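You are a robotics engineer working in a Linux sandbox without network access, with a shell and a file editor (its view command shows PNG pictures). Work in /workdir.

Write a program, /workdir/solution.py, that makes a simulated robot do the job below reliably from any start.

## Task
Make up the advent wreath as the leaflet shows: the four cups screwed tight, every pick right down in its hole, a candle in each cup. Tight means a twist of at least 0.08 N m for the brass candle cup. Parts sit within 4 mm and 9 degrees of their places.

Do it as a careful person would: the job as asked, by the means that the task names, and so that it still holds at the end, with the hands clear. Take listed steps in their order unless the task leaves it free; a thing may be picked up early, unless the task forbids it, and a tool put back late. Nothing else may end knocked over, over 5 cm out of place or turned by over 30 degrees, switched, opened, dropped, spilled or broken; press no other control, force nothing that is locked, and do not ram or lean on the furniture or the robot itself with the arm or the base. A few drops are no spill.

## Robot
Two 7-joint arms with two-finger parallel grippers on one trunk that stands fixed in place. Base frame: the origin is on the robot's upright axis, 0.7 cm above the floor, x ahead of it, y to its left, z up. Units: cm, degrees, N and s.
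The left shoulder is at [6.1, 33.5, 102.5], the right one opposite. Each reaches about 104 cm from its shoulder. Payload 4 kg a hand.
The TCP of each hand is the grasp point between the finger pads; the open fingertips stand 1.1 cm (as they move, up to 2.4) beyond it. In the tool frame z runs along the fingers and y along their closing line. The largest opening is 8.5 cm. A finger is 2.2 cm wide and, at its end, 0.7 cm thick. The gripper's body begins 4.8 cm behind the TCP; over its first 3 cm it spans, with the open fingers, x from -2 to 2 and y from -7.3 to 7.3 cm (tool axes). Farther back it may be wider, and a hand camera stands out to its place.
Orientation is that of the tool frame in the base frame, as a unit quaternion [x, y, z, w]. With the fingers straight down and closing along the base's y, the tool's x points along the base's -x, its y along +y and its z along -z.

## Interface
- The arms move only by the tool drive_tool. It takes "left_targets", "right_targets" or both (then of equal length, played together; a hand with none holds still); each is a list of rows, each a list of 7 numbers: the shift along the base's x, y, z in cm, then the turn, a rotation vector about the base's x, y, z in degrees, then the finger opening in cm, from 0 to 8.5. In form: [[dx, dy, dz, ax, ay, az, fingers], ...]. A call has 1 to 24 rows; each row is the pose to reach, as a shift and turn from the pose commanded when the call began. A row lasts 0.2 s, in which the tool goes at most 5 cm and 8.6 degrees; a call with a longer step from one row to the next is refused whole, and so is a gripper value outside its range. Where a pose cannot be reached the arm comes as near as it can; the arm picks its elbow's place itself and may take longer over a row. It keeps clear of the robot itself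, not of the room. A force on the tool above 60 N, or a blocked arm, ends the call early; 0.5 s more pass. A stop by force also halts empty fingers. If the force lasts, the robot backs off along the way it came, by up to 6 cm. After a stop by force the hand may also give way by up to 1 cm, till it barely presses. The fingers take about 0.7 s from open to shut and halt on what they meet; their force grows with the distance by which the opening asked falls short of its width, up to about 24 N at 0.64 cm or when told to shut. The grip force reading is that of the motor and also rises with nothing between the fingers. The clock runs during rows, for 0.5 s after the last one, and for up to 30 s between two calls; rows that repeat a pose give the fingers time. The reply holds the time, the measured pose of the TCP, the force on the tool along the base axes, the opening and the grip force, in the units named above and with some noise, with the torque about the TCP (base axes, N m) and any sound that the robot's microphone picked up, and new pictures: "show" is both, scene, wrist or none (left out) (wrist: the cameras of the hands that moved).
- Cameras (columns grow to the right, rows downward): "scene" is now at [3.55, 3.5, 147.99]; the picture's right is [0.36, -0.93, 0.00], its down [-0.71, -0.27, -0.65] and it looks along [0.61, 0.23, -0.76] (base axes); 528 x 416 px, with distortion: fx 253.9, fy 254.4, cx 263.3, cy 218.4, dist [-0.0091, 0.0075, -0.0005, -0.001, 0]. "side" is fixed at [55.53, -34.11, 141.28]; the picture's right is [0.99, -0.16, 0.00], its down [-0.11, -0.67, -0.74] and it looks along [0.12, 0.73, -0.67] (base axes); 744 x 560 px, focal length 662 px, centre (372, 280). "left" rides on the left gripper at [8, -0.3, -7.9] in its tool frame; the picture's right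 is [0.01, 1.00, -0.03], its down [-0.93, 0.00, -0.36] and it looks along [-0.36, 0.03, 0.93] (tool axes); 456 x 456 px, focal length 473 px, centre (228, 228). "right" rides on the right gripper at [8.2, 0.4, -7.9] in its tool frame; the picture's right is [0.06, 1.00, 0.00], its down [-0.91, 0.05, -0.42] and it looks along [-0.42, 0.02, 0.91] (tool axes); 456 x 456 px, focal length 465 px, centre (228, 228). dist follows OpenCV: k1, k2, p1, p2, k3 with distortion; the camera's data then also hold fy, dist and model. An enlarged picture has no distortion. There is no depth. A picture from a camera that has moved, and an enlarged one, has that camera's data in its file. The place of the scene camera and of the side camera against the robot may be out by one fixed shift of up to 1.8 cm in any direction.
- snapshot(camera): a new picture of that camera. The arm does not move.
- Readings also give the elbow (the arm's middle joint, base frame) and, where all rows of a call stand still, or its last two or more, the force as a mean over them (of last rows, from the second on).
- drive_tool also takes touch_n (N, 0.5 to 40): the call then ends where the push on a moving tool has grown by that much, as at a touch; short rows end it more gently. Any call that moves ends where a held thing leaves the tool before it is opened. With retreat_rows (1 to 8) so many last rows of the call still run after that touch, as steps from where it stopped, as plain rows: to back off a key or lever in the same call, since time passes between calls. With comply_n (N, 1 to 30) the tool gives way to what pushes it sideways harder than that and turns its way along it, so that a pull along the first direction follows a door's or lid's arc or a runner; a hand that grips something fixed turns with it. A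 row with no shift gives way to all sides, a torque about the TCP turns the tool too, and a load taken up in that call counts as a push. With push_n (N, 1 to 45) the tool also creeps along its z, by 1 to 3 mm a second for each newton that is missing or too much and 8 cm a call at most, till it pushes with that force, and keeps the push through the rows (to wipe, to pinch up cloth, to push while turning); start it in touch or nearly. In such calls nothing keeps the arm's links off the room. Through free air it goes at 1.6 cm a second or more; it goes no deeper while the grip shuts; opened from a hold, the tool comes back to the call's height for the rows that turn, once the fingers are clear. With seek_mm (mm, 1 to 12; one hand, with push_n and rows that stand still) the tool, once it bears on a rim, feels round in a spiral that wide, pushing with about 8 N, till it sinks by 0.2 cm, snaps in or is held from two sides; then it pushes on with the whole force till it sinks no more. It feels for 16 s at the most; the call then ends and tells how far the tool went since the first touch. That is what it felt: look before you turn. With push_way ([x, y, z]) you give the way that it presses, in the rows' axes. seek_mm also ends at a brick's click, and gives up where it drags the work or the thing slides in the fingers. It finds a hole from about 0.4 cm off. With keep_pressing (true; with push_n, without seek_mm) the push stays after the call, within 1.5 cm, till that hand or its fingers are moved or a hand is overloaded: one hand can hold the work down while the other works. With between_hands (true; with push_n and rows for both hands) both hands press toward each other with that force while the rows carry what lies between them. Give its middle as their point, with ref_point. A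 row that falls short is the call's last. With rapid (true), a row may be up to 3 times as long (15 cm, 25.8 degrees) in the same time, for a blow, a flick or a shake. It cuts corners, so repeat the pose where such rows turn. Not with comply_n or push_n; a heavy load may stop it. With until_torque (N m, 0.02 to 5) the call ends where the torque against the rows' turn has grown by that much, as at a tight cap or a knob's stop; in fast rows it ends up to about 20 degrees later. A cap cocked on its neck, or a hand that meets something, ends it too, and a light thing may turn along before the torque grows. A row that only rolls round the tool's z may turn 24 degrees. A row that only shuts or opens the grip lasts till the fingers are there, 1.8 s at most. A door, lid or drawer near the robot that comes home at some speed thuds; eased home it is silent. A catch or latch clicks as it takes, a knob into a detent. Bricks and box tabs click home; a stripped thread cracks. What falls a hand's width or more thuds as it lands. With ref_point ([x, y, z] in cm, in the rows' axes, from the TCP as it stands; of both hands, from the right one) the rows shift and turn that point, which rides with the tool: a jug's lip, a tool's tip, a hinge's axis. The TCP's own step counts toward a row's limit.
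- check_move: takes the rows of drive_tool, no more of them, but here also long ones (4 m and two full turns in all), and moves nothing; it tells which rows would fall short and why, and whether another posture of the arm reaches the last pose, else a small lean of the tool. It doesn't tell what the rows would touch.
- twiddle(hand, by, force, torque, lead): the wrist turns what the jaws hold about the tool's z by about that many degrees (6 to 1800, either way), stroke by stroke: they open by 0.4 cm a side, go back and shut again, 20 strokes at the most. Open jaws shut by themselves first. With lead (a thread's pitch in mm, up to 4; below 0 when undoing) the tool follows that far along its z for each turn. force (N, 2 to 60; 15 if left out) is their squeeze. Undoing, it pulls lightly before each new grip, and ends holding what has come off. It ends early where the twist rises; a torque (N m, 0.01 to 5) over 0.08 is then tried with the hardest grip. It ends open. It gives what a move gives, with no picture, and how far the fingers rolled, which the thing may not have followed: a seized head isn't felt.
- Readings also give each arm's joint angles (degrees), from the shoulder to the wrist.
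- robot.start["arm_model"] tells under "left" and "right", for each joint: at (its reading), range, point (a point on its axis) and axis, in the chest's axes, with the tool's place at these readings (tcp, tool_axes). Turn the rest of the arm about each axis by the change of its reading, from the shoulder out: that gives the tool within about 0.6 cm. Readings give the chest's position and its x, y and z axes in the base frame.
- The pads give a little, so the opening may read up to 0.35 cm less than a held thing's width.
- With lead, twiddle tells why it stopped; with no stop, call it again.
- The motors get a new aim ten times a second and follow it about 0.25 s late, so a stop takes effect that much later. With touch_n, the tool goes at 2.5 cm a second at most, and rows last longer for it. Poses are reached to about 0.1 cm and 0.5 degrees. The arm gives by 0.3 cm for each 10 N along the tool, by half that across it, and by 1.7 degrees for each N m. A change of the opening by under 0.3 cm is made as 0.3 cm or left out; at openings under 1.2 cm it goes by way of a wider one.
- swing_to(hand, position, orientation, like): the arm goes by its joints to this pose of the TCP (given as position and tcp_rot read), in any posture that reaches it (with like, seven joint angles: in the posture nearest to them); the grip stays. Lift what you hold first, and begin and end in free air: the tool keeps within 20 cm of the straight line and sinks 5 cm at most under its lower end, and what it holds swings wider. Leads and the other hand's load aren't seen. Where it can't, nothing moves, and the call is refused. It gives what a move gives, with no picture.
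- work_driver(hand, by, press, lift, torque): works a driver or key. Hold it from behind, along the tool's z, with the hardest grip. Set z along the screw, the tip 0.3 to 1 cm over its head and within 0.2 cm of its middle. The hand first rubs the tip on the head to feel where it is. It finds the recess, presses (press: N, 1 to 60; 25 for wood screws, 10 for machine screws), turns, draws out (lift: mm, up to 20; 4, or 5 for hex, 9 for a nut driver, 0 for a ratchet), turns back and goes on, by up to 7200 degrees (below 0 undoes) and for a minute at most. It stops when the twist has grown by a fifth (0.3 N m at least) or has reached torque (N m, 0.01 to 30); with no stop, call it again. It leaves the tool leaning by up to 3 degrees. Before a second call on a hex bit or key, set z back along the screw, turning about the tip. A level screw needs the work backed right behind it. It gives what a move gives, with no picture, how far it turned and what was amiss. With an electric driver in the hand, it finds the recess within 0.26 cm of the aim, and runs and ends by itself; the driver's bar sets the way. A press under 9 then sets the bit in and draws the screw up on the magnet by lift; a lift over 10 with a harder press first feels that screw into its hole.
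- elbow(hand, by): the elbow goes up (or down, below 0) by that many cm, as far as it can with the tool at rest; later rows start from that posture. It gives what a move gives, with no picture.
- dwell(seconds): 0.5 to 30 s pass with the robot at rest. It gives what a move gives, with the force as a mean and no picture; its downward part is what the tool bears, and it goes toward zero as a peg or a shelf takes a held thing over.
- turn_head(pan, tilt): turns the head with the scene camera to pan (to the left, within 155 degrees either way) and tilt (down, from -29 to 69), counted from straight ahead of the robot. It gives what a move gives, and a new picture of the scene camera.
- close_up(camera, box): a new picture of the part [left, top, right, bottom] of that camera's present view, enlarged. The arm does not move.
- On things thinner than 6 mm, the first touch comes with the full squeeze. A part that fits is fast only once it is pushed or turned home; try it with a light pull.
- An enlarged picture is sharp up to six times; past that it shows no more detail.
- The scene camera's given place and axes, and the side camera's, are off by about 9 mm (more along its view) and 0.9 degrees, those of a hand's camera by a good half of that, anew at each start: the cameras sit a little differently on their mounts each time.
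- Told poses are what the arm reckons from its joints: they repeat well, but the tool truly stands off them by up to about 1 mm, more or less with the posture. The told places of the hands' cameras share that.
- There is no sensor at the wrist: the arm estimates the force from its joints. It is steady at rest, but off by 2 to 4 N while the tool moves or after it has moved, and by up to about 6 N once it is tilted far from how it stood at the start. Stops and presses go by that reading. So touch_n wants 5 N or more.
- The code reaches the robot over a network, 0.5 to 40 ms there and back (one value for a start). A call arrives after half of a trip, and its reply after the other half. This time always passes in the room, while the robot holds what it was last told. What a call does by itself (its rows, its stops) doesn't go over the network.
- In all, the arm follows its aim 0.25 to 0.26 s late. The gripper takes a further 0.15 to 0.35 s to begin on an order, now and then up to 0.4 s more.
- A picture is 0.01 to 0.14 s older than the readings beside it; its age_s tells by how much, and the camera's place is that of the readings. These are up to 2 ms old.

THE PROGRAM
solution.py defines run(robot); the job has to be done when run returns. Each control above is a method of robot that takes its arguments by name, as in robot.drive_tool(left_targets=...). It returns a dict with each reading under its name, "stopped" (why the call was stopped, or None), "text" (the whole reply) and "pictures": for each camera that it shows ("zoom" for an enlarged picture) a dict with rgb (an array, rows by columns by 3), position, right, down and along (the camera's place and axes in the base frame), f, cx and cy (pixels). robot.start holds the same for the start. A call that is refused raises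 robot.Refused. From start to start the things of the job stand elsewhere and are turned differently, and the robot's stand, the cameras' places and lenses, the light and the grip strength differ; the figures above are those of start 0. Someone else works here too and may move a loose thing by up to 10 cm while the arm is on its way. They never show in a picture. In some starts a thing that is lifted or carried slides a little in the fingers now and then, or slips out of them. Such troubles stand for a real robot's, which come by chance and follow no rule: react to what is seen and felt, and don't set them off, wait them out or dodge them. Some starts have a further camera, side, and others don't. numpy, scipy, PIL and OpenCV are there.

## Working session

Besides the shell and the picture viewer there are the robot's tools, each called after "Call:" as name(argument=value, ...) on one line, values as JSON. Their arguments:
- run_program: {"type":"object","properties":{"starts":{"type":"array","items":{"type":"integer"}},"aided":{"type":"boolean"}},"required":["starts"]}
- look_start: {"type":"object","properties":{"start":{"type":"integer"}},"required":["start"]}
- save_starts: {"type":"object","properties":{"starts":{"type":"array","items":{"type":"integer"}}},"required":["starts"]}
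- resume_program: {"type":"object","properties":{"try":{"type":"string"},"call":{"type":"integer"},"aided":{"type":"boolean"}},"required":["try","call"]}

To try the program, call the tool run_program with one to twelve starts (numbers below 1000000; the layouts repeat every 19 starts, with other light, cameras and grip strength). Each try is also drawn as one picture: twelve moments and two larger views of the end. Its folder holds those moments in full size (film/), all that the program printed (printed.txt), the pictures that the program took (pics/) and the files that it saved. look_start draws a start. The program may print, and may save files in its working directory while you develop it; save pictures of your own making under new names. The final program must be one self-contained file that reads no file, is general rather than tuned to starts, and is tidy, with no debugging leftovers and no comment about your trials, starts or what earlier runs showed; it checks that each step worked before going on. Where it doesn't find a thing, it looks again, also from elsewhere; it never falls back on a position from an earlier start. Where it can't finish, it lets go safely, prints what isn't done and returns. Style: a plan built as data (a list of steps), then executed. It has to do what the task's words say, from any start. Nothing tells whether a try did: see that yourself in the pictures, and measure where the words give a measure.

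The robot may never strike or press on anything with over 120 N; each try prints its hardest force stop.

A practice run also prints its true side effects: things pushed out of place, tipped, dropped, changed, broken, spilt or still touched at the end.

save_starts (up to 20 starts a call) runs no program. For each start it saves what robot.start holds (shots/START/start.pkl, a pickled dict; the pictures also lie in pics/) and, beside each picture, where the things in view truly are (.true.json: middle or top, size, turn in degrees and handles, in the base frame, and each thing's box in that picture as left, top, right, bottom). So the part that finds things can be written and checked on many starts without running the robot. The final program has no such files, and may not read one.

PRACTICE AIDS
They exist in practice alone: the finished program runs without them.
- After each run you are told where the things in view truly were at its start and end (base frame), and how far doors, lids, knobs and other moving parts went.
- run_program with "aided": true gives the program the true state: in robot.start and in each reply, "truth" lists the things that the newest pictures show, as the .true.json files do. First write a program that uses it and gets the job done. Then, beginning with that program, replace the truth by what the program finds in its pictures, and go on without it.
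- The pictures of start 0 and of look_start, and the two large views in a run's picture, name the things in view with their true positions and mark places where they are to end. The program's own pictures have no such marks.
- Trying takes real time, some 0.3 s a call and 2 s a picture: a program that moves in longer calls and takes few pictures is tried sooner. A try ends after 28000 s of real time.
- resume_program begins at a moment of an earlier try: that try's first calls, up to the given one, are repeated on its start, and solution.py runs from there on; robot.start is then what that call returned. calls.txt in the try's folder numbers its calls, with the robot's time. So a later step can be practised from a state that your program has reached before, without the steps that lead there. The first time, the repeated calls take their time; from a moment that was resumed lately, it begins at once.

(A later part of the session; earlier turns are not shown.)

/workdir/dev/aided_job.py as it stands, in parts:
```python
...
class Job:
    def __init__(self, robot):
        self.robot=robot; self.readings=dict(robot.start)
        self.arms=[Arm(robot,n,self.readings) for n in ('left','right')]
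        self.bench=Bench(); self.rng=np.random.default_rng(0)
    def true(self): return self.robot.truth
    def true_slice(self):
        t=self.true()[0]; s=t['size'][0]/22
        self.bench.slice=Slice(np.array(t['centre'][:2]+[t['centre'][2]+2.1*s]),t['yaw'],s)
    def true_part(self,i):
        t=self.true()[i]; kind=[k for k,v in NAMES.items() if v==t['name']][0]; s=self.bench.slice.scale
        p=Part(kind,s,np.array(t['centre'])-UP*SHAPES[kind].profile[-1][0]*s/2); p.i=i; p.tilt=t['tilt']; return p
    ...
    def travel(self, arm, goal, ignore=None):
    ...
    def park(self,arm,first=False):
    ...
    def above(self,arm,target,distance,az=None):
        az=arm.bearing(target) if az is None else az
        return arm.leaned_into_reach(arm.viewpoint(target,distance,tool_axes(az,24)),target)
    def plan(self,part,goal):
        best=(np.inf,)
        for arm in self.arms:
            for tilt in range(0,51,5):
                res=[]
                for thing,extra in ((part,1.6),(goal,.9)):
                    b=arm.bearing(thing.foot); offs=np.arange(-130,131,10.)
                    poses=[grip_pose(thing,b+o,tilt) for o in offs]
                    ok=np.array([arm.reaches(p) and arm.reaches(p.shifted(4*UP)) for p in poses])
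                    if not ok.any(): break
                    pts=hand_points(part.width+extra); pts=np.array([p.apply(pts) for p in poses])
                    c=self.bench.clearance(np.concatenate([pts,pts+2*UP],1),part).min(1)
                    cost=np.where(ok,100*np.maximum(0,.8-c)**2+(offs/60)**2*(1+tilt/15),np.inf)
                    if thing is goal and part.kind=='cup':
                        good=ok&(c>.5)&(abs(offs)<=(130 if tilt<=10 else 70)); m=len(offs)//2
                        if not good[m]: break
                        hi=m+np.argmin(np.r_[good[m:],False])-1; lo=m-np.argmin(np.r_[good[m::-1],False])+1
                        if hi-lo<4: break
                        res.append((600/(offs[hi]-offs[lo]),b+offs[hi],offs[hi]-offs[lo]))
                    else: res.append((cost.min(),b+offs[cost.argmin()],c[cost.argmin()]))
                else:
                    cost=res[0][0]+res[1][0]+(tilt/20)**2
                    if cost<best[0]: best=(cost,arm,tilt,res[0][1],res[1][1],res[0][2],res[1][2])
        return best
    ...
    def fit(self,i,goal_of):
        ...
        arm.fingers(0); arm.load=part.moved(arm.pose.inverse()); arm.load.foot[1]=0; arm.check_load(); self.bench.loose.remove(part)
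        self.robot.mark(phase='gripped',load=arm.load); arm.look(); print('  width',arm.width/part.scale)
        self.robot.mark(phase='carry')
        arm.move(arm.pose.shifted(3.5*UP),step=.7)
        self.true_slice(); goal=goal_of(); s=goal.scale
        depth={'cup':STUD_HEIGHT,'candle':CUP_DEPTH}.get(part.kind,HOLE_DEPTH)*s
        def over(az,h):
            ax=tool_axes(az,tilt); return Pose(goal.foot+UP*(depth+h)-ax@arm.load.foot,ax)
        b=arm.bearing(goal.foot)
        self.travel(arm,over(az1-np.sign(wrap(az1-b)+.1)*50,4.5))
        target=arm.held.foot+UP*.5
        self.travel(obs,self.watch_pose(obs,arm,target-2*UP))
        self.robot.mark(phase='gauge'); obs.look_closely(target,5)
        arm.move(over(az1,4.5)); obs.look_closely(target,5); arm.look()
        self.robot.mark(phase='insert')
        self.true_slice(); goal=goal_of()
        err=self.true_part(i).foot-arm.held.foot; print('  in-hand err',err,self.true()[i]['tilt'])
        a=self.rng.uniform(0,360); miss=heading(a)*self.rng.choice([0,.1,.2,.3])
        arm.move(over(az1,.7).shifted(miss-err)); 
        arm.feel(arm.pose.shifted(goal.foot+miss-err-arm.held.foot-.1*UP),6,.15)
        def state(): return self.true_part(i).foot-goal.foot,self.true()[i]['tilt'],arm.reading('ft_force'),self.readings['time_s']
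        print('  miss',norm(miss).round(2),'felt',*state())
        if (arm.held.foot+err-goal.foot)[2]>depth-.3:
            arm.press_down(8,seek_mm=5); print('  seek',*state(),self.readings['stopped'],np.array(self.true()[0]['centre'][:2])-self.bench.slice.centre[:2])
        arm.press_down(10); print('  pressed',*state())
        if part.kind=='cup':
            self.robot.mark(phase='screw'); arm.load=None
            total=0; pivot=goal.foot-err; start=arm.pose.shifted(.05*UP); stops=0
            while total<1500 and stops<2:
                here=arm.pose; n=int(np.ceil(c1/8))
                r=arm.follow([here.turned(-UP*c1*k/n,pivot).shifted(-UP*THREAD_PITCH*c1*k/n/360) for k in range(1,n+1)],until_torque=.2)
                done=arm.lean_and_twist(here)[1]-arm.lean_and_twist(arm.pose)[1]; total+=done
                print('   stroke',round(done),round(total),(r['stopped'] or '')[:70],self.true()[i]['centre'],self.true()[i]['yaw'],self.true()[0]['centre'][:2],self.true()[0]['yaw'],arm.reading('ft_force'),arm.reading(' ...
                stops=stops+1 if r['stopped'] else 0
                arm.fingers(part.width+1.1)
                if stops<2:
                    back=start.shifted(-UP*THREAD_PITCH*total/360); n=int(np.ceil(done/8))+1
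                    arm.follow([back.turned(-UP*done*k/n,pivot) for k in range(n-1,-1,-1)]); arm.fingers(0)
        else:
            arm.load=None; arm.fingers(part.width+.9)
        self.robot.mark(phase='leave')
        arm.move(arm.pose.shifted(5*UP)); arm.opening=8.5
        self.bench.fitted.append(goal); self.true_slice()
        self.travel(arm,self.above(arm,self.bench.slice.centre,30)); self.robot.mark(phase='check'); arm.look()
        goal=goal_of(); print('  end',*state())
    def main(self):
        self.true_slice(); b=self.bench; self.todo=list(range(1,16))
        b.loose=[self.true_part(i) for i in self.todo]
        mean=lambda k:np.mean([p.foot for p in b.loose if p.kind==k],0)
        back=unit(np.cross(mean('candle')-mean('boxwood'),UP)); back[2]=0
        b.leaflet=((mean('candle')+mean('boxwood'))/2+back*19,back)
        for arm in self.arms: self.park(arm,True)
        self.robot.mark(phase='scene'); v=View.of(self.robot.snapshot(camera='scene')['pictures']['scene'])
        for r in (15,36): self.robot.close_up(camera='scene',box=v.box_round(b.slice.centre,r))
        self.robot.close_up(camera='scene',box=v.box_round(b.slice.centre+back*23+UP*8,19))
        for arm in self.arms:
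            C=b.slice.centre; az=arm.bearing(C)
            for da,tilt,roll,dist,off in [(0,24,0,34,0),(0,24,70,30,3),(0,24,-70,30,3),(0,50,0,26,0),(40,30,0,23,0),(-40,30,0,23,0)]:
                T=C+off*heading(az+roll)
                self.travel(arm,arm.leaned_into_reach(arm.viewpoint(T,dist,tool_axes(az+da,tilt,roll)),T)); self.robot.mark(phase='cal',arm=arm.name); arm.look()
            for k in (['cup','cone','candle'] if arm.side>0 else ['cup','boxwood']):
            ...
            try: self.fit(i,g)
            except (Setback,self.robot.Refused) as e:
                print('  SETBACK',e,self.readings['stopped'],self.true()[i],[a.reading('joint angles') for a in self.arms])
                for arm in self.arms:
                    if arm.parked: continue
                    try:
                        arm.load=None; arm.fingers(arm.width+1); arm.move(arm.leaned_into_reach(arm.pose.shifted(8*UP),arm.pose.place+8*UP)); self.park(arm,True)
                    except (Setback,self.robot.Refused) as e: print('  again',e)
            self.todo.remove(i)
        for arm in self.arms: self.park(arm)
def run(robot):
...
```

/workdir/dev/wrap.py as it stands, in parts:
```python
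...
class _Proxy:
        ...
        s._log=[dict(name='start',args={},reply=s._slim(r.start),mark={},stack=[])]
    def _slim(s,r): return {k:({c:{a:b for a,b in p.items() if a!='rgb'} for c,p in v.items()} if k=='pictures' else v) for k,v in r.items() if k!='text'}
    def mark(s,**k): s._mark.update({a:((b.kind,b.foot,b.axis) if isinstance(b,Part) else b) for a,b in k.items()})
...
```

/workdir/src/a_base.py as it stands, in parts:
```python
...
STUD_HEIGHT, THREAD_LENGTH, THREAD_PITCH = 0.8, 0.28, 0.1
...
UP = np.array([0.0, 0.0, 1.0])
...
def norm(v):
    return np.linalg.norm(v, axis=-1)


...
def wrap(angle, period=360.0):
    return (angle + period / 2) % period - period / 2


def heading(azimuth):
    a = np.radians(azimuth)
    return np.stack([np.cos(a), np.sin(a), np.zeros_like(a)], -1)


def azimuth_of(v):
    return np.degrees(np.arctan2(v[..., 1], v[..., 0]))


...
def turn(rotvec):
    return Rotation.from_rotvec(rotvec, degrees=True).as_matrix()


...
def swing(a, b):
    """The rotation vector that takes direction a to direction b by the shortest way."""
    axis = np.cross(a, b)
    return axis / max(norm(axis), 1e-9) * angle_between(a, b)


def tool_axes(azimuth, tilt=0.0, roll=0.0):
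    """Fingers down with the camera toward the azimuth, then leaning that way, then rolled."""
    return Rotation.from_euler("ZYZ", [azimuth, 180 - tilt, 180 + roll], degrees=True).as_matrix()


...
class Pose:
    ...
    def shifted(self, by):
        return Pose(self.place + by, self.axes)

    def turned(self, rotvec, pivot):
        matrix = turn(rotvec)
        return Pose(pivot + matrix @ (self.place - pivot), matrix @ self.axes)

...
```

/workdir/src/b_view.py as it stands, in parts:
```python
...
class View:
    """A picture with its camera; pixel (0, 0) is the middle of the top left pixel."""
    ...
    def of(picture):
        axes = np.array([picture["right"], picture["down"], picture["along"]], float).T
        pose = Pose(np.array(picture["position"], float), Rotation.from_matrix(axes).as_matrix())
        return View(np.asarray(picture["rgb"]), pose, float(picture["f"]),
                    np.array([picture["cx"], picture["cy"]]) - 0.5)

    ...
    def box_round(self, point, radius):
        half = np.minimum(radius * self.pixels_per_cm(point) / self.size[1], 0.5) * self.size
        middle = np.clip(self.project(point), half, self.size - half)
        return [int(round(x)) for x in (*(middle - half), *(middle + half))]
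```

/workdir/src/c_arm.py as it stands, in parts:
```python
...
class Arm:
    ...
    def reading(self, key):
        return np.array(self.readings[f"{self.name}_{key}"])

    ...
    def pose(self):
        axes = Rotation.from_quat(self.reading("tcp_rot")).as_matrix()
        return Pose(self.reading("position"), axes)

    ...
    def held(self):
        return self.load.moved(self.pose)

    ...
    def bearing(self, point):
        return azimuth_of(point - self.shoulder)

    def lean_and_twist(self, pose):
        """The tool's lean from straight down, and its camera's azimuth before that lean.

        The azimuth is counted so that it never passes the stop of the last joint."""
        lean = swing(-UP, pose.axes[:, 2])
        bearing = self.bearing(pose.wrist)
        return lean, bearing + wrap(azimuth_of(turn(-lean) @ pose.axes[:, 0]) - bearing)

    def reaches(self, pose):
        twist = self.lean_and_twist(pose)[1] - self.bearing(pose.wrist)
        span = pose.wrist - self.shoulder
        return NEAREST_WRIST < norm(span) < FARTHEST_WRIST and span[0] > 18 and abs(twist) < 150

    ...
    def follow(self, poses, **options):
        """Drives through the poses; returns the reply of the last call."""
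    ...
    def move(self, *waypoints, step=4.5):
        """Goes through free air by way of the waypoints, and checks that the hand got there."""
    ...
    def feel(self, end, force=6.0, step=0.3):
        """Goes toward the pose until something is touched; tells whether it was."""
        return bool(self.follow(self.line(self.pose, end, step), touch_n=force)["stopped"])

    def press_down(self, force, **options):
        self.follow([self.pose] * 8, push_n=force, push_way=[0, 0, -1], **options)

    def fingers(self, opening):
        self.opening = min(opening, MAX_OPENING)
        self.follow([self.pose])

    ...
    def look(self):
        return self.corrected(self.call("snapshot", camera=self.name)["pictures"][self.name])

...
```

View /workdir/v/a.png

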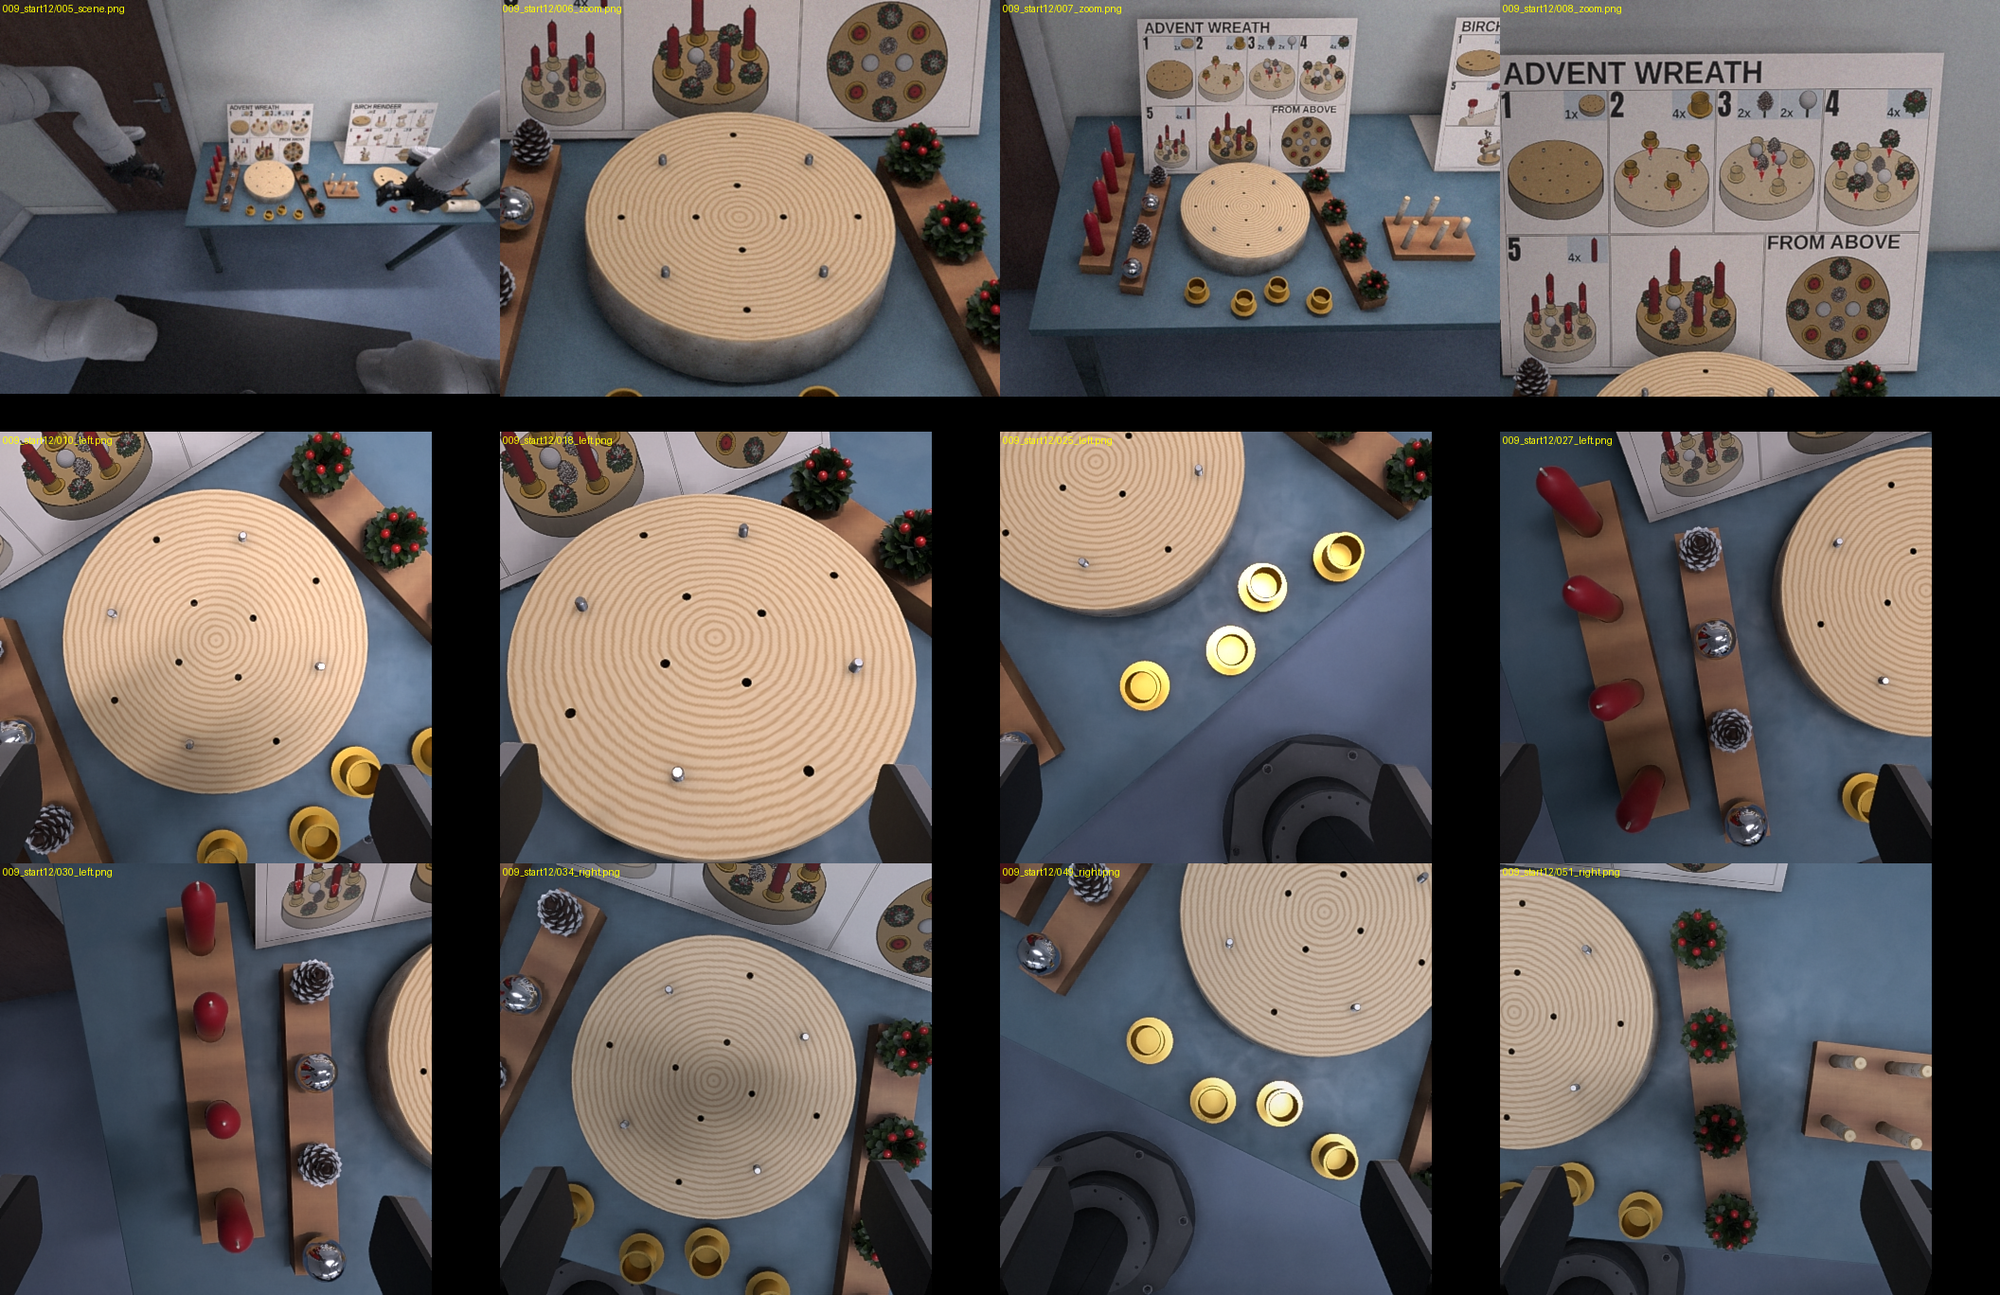

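View /workdir/v/b.png

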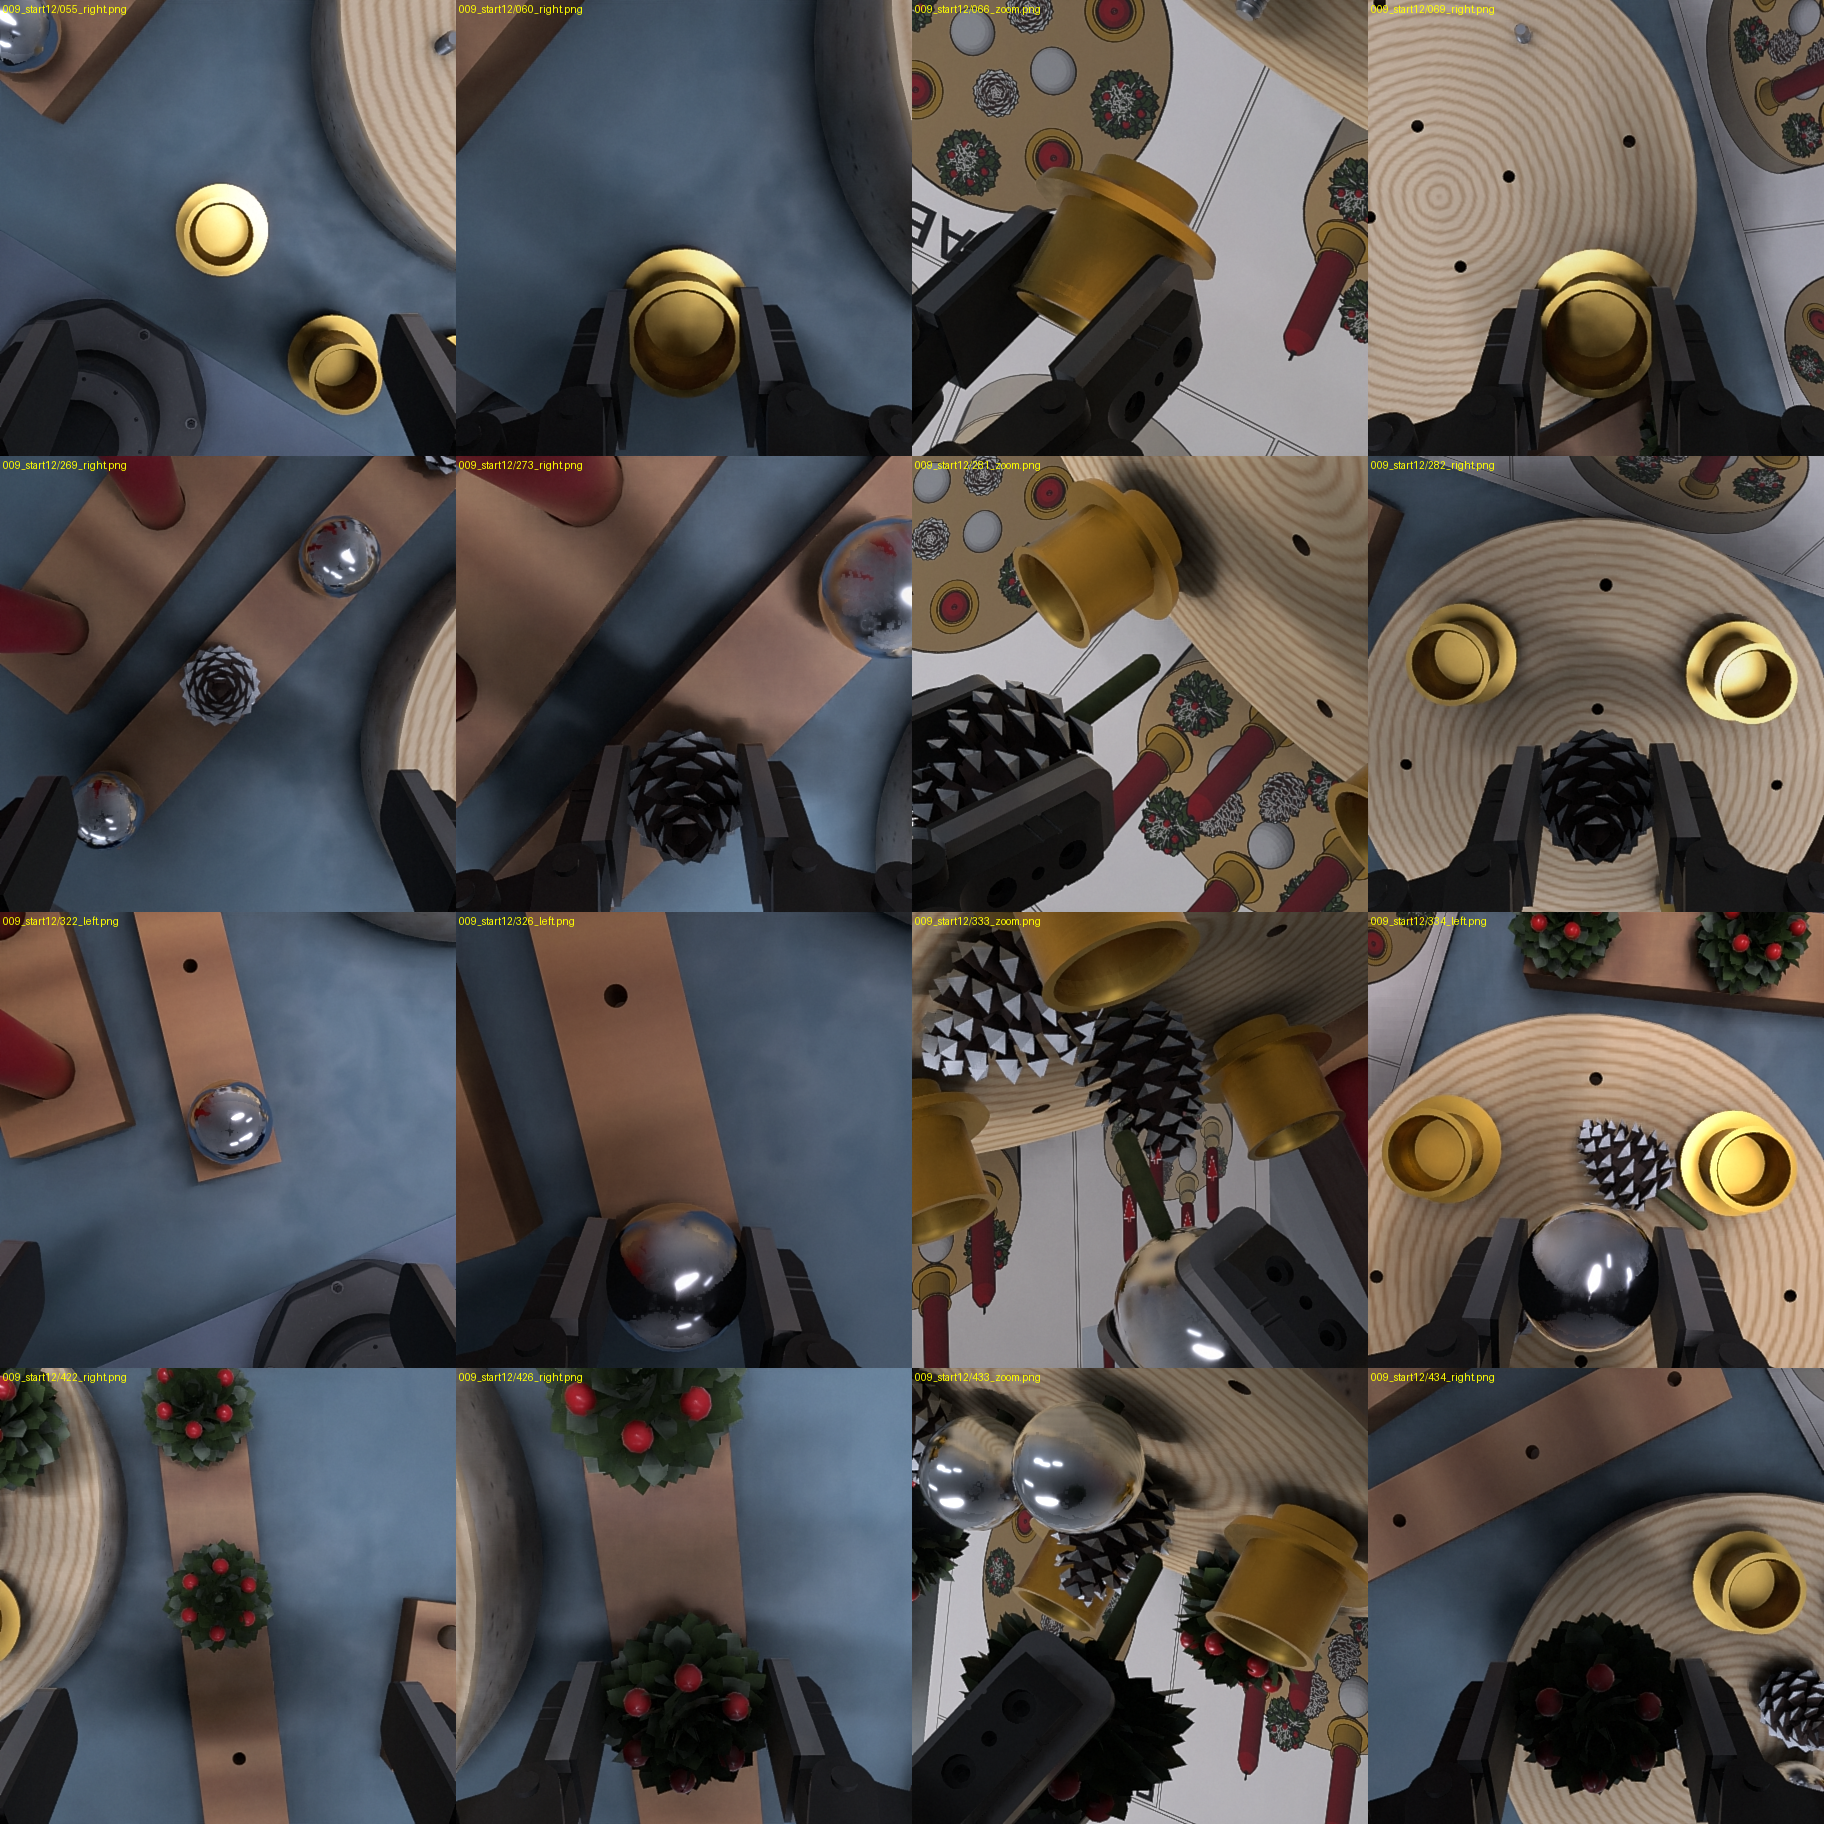

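```bash
cd /workdir && python3 - <<'E'
import re
s=open('dev/aided_job.py').read()
a=s.index("        b=arm.bearing(goal.foot)\n        self.travel(arm,over(az1-np")
b=s.index("        else:\n            arm.load=None; arm.fingers(part.width+.9)")
new='''        self.robot.mark(phase='gauge')
        axis=turn([-arm.side*40.,0,0])@UP; station=np.array([48,arm.side*14.,108]); lean=turn(swing(UP,axis))
        if part.kind not in self.gauged or part.kind=='boxwood':
            self.gauged.add(part.kind)
            for n,az in enumerate((-90,-30,30)):
                ax=lean@tool_axes(arm.side*az,tilt); pose=Pose(station-ax@arm.load.foot,ax)
                self.travel(arm,pose) if n==0 else arm.move(pose)
                self.robot.close_up(camera='scene',box=self.scene.box_round(station,7))
        self.robot.mark(phase='carry2')
        self.travel(arm,over(az1,3.5)); arm.look()
        self.robot.mark(phase='insert')
        self.true_slice(); goal=goal_of()
        err=self.true_part(i).foot-arm.held.foot; print('  in-hand err',err,self.true()[i]['tilt'])
        def state(): return self.true_part(i).foot-goal.foot,self.true()[i]['tilt'],arm.reading('ft_force'),self.readings['time_s']
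        grid=sorted((.2*(u*heading(0.)+v*heading(60.)) for u in range(-3,4) for v in range(-3,4)),key=lambda p:(round(norm(p),2),azimuth_of(p)))[:19]
        for n,miss in enumerate(grid):
            top=over(az1,.35).shifted(miss-err)
            arm.move(*([arm.pose.shifted(.3*UP)] if n else []),top)
            arm.feel(top.shifted(-(depth+.55)*UP),6,.15); print('  probe',n,*state())
            if (arm.held.foot+err-goal.foot)[2]<depth-.25: break
        arm.press_down(8); print('  pressed',*state())
        if part.kind=='cup':
            self.robot.mark(phase='screw'); pivot=arm.held.middle; arm.load=None
            total=0; start=arm.pose.shifted(.03*UP); stops=0; at=0
            def pose_at(a,tot): return start.turned(-UP*a,pivot).shifted(-UP*THREAD_PITCH*min(tot,1300)/360)
            while total<1900 and stops<4:
                if at>c1-14:
                    arm.fingers(part.width+1.1); arm.follow([pose_at(a,total) for a in np.linspace(at,0,int(at/8)+2)[1:]]); arm.fingers(0); at=0
                by,step=(12,2) if stops else (c1-at,8)
                r=arm.follow([pose_at(at+a,total+a) for a in np.linspace(0,by,int(np.ceil(by/step))+1)[1:]],until_torque=.15 if stops else .2)
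                now=arm.lean_and_twist(start)[1]-arm.lean_and_twist(arm.pose)[1]; done=now-at; at=now; total+=done
                print('   stroke',round(by),round(done),round(total),bool(r['stopped']),self.true()[i]['centre'],self.true()[i]['yaw'],self.true()[0]['centre'][:2],self.true()[0]['yaw'],arm.reading('ft_force'),arm.reading('wrist_torque'),arm.width)
                stops=stops+1 if r['stopped'] else 0
                if arm.width<1: break
            arm.fingers(part.width+1.1)
'''
s=s[:a]+new+s[b:]
s=s.replace("self.rng=np.random.default_rng(0)","self.gauged=set()")
s=s.replace("v=View.of(self.robot.snapshot(camera='scene')['pictures']['scene'])","v=self.scene=View.of(self.robot.snapshot(camera='scene')['pictures']['scene'])")
s=s.replace("            self.todo.remove(i)\n","""                if 'slipped' in str(e):
                    p=np.array(self.true()[i]['centre']); arm=self.arms[int(p[1]<0)]; self.robot.mark(phase='dropped',arm=arm.name); arm.opening=8.5
                    try:
                        if p[2]>70:
                            for d in (40,20): self.travel(arm,self.above(arm,p,d)); arm.look()
                        self.park(arm)
                    except Setback as e2: print('  again',e2)
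            self.todo.remove(i)
""")
s=s.replace("arm.reaches(p.shifted(4*UP))","arm.reaches(p.shifted(6*UP))")
open('dev/aided_job.py','w').write(s)
w=open('dev/wrap.py').read()
w=w.replace("{a:b for a,b in p.items() if a!='rgb'}","{a:(cv2.imencode('.png',np.asarray(b))[1].tobytes() if a=='rgb' else b) for a,b in p.items()}")
w=w.replace("if k!='text'}","if k!='arm_model' or not hasattr(s,'_log')}")
open('dev/wrap.py','w').write(w)
E
cat src/a_base.py src/b_view.py src/c_arm.py dev/aided_job.py dev/wrap.py > solution.py; python3 -c "import ast;ast.parse(open('/workdir/solution.py').read())"; df -h /workdir | tail -1
```

```text
/dev/vda        252G  1.8G   80G   3% /
```

Call:
run_program(starts=[1,2,3], aided=true)

```text
start 1: the program ran to its end; ended at 883 s after 454 calls; force stops 0; side effects: none; picture: runs/010_start1/film.png
truly, at the start (base frame, cm): large birch slice middle [69.7, 11.6, 76.3], turned -85.0 degrees; tall red candle middle [54.2, 38.9, 79.5], turned -104.0 degrees; tall red candle middle [61.2, 38.3, 79.5], turned 57.0 degrees; tall red candle middle [68.2, 37.6, 79.5], turned 166.0 degrees; tall red candle middle [75.2, 37.0, 79.5], turned -149.0 degrees; silver ball pick middle [59.9, 29.4, 76.7], turned -64.0 degrees; boxwood pick middle [56.3, -13.8, 76.7], turned -93.0 degrees; frosted cone pick middle [66.7, 27.7, 77.0], turned 49.0 degrees; boxwood pick middle [64.1, -13.1, 76.7], turned -132.0 degrees; silver ball pick middle [73.5, 25.9, 76.7], turned -75.0 degrees; boxwood pick middle [71.9, -12.4, 76.7], turned 36.0 degrees; frosted cone pick middle [80.3, 24.1, 77.0], turned -95.0 degrees; boxwood pick middle [79.7, -11.7, 76.7], turned -174.0 degrees; brass candle cup middle [53.7, 24.1, 75.0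], turned -82.0 degrees; brass candle cup middle [53.4, 15.2, 75.0], turned -81.0 degrees; brass candle cup middle [56.5, 5.1, 75.0], turned -100.0 degrees
truly, at the end (base frame, cm): large birch slice middle [69.8, 11.7, 76.3], turned -88.0 degrees; tall red candle middle [75.3, 6.5, 85.1], turned -131.0 degrees; tall red candle middle [75.0, 17.3, 85.2], turned 38.0 degrees; tall red candle middle [64.6, 6.1, 85.1], turned 137.0 degrees; tall red candle middle [75.2, 37.0, 79.5], turned -149.0 degrees; silver ball pick middle [69.9, 8.6, 79.2], turned -151.0 degrees; boxwood pick middle [70.1, 3.2, 79.2], turned -94.0 degrees; frosted cone pick middle [72.9, 11.8, 79.5], turned 38.0 degrees; boxwood pick middle [78.3, 12.0, 79.2], turned -60.0 degrees; silver ball pick middle [69.7, 14.8, 79.2], turned -114.0 degrees; boxwood pick middle [69.5, 20.1, 79.2], turned 30.0 degrees; frosted cone pick middle [66.7, 11.6, 79.5], turned -107.0 degrees; boxwood pick middle [61.4, 11.3, 79.2], turned -171.0 degrees; brass candle cup middle [75.4, 6.5, 80.0], turned 152.0 degrees; brass candle cup middle [75.0, 17.3, 80.0], turned -175.0 degrees; brass candle cup middle [64.6, 6.1, 80.0], turned -164.0 degrees
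 0.1  -0.1   0.14] 0 [0.8 0.4 1.8] 786.7
1 candle [54.2  38.9  73.97] left tilt 15 [  0.56   6.46 -21.32   4.46   3.74] t 786.7
  width 2.1104072398190046
  in-hand err [ 0.1  -0.02  0.05] 0
  probe 0 [-0.08  0.01  0.16] 0 [ 1.8  1.6 -0.2] 821.8
  pressed [-0.08  0.01 -0.04] 0 [0.2 2.7 7.2] 823.9
  end [-0.08  0.01 -0.04] 0 [2.  0.7 0.4] 828.7
2 candle [61.2  38.3  73.97] left tilt 5 [  0.06   5.02 -13.25   4.66   3.9 ] t 828.7
  width 2.1900452488687785
  in-hand err [-0.    0.   -0.02] 1
  probe 0 [-0.01  0.02  0.06] 0 [0.4 2.  2.6] 847.3
  pressed [-0.01  0.02 -0.04] 0 [-1.1  2.5  7.2] 849.4
  end [-0.01  0.02  0.06] 0 [ 1.4  0.4 -0.9] 854.4
3 candle [68.2  37.6  73.97] left tilt 0 [  0.     3.81 -25.12   4.4    3.98] t 854.4
  width 2.1900452488687785
  in-hand err [-0.05 -0.01  0.05] 0
  probe 0 [ 0.01 -0.02  0.06] 0 [-0.3  1.3  4.3] 873.1
  pressed [ 0.01 -0.02  0.06] 0 [-0.9  1.7  6.9] 875.2
  end [ 0.01 -0.02 -0.04] 0 [0.  0.2 0.4] 879.8
real 768.7584269046783 cpu 6.946279968

start 2: the program ran to its end; ended at 888 s after 443 calls; force stops 0; side effects: none; picture: runs/010_start2/film.png
truly, at the start (base frame, cm): large birch slice middle [62.7, -3.1, 76.1], turned -24.0 degrees; tall red candle middle [37.2, 6.4, 79.5], turned 149.0 degrees; tall red candle middle [40.0, 13.2, 79.5], turned -18.0 degrees; tall red candle middle [42.9, 20.0, 79.5], turned -162.0 degrees; tall red candle middle [45.7, 26.8, 79.5], turned 136.0 degrees; silver ball pick middle [41.8, 0.5, 76.6], turned 150.0 degrees; boxwood pick middle [72.6, -26.7, 76.6], turned -17.0 degrees; frosted cone pick middle [46.0, 6.6, 76.9], turned -5.0 degrees; boxwood pick middle [77.1, -19.7, 76.6], turned 50.0 degrees; silver ball pick middle [53.6, 12.4, 76.0],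 turned 24.0 degrees; boxwood pick middle [81.5, -12.8, 76.6], turned -103.0 degrees; frosted cone pick middle [54.4, 18.7, 76.9], turned -178.0 degrees; boxwood pick middle [85.9, -5.9, 76.6], turned -87.0 degrees; brass candle cup middle [45.5, -8.1, 74.8], turned -2.0 degrees; brass candle cup middle [50.1, -12.6, 74.8], turned 74.0 degrees; brass candle cup middle [57.3, -18.2, 74.8], turned -90.0 degrees
truly, at the end (base frame, cm): large birch slice middle [62.7, -3.0, 76.1], turned -24.0 degrees; tall red candle middle [70.2, -0.1, 85.4], turned 161.0 degrees; tall red candle middle [65.6, -10.5, 85.4], turned -51.0 degrees; tall red candle middle [59.9, 4.5, 85.4], turned -171.0 degrees; tall red candle middle [45.7, 26.8, 79.5], turned 136.0 degrees; silver ball pick middle [65.7, -4.3, 79.1], turned 93.0 degrees; boxwood pick middle [70.8, -6.5, 79.1], turned -11.0 degrees; frosted cone pick middle [64.1, 0.0, 79.5], turned -6.0 degrees; boxwood pick middle [66.3, 5.1, 79.1], turned 70.0 degrees; silver ball pick middle [59.7, -1.7, 79.1], turned 25.0 degrees; boxwood pick middle [54.6, 0.6, 79.1], turned -92.0 degrees; frosted cone pick middle [61.4, -6.0, 79.5], turned 167.0 degrees; boxwood pick middle [59.2, -11.1, 79.1], turned -84.0 degrees; brass candle cup middle [70.2, -0.1, 80.1], turned -79.0 degrees; brass candle cup middle [65.6, -10.5, 80.1], turned 35.0 degrees; brass candle cup middle [59.8, 4.5, 80.1], turned -115.0 degrees
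 [37.2  6.4 73.7] left tilt 10 [  0.25 -40.86 -27.61   1.34   4.08] t 779.3
  swing right [-116.5  -16.2  -90.9  108.1  -21.8   63.5   27.5]
  width 2.1715517241379314
  in-hand err [-0.03 -0.01  0.01] 0
  probe 0 [ 0.12 -0.07  0.12] 1 [0.6 0.3 2.9] 818.5
  pressed [ 0.12 -0.07  0.02] 1 [-1.   2.   7.1] 820.6
  end [0.02 0.03 0.02] 0 [-0.1  1.  -0.6] 825.5
2 candle [40.  13.2 73.7] right tilt 0 [ 0.   53.89 21.13  4.1   4.25] t 825.5
  width 2.067241379310345
  in-hand err [ 0.02 -0.02 -0.01] 1
  probe 0 [ 0.03 -0.02  0.02] 0 [-0.1  2.1  3.7] 849.0
  pressed [ 0.13 -0.02  0.02] 0 [-1.   1.7  7.4] 851.1
  end [ 0.03 -0.02  0.02] 0 [0.8 0.3 0.5] 856.0
3 candle [42.9 20.  73.7] left tilt 0 [  0.   -20.04 -28.28   1.77   4.25] t 856.0
  width 2.067241379310345
  in-hand err [-0.    0.03  0.04] 0
  probe 0 [-0.03 -0.08  0.02] 0 [-1.2  0.2  3.5] 878.0
  pressed [ 0.07 -0.08  0.02] 0 [-2.5  0.8  8.1] 880.1
  end [0.07 0.02 0.02] 0 [ 1.2 -0.9 -0.1] 884.9
real 786.9544212818146 cpu 7.55152907

start 3: the program ran to its end; ended at 784 s after 427 calls; force stops 0; side effects: none; picture: runs/010_start3/film.png
truly, at the start (base frame, cm): large birch slice middle [66.4, 12.5, 76.4], turned -97.0 degrees; tall red candle middle [52.6, 37.4, 79.8], turned -5.0 degrees; tall red candle middle [59.6, 40.1, 79.8], turned 131.0 degrees; tall red candle middle [66.5, 42.8, 79.8], turned 44.0 degrees; tall red candle middle [73.5, 45.5, 79.8], turned 168.0 degrees; silver ball pick middle [54.1, 26.2, 76.8], turned 105.0 degrees; boxwood pick middle [56.6, -10.3, 76.8], turned -41.0 degrees; frosted cone pick middle [60.8, 29.4, 77.1], turned -45.0 degrees; boxwood pick middle [64.9, -10.8, 76.8], turned 92.0 degrees; silver ball pick middle [67.5, 32.6, 76.8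], turned -113.0 degrees; boxwood pick middle [73.2, -11.4, 76.8], turned 143.0 degrees; frosted cone pick middle [74.2, 35.8, 77.1], turned -33.0 degrees; boxwood pick middle [81.5, -11.9, 76.8], turned 60.0 degrees; brass candle cup middle [46.8, 26.4, 75.0], turned 178.0 degrees; brass candle cup middle [49.8, 15.7, 75.0], turned -56.0 degrees; brass candle cup middle [53.1, 3.6, 75.0], turned -85.0 degrees
truly, at the end (base frame, cm): large birch slice middle [66.4, 12.5, 76.4], turned -97.0 degrees; tall red candle middle [72.8, 17.5, 85.7], turned -13.0 degrees; tall red candle middle [71.4, 6.1, 85.7], turned 102.0 degrees; tall red candle middle [66.2, 18.5, 81.4], turned -90.0 degrees; tall red candle middle [73.5, 45.5, 79.8], turned 168.0 degrees; silver ball pick middle [66.0, 9.2, 79.4], turned 50.0 degrees; boxwood pick middle [65.3, 3.6, 79.4], turned -36.0 degrees; frosted cone pick middle [69.7, 12.1, 79.7], turned -59.0 degrees; boxwood pick middle [75.3, 11.4, 79.4], turned 122.0 degrees; silver ball pick middle [66.8, 15.7, 79.4], turned -109.0 degrees; boxwood pick middle [67.5, 21.4, 79.4], turned 151.0 degrees; frosted cone pick middle [63.1, 12.9, 79.7], turned -43.0 degrees; boxwood pick middle [58.1, 19.6, 81.5], turned -139.0 degrees; brass candle cup middle [72.8, 17.5, 80.3], turned 119.0 degrees; brass candle cup middle [71.4, 6.1, 80.3], turned -167.0 degrees; brass candle cup middle [57.1, 10.1, 80.3], turned -20.0 degrees
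73.95] left tilt 5 [  0.06   4.77 -13.54   4.67   4.22] t 684.6
  swing right [-44.8   3.7 -40.4 108.9   2.8  58.1  -1.3]
  width 2.171794871794872
  in-hand err [ 0.05 -0.04 -0.29] 1
  probe 0 [0.13 0.02 0.04] 0 [-1.7 -0.3  3.1] 722.1
  pressed [ 0.13  0.02 -0.06] 0 [-2.9  0.1  7.3] 724.2
  end [ 0.03  0.02 -0.06] 0 [-0.9  0.5  1.6] 729.0
2 candle [59.6  40.1  73.95] left tilt 10 [  0.25   7.01 -22.77   4.74   4.13] t 729.0
  width 2.171794871794872
  in-hand err [-0.01  0.09 -0.01] 0
  probe 0 [ 0.02 -0.03  0.04] 0 [-2.3  0.5  4. ] 747.8
  pressed [ 0.02 -0.03  0.04] 0 [-3.2  1.1  7.3] 749.9
  end [ 0.02 -0.03 -0.06] 0 [-0.6 -0.7  1.1] 754.8
3 candle [66.5  42.8  73.95] left tilt 0 [  0.     8.73 -14.84   4.07   4.26] t 754.8
  width 2.1059829059829065
  in-hand err [-0.04 -0.02 -3.05] 2
  probe 0 [-0.02  0.03 -0.16] 1 [0.5 0.2 0.2] 774.0
  pressed [ 0.08  0.03 -0.46] 1 [-0.6  0.3  7.1] 776.1
  end [ 4.78 -0.37 -4.36] 75 [-1.5  1.   1. ] 780.7
real 691.9639308452606 cpu 6.797480946
```

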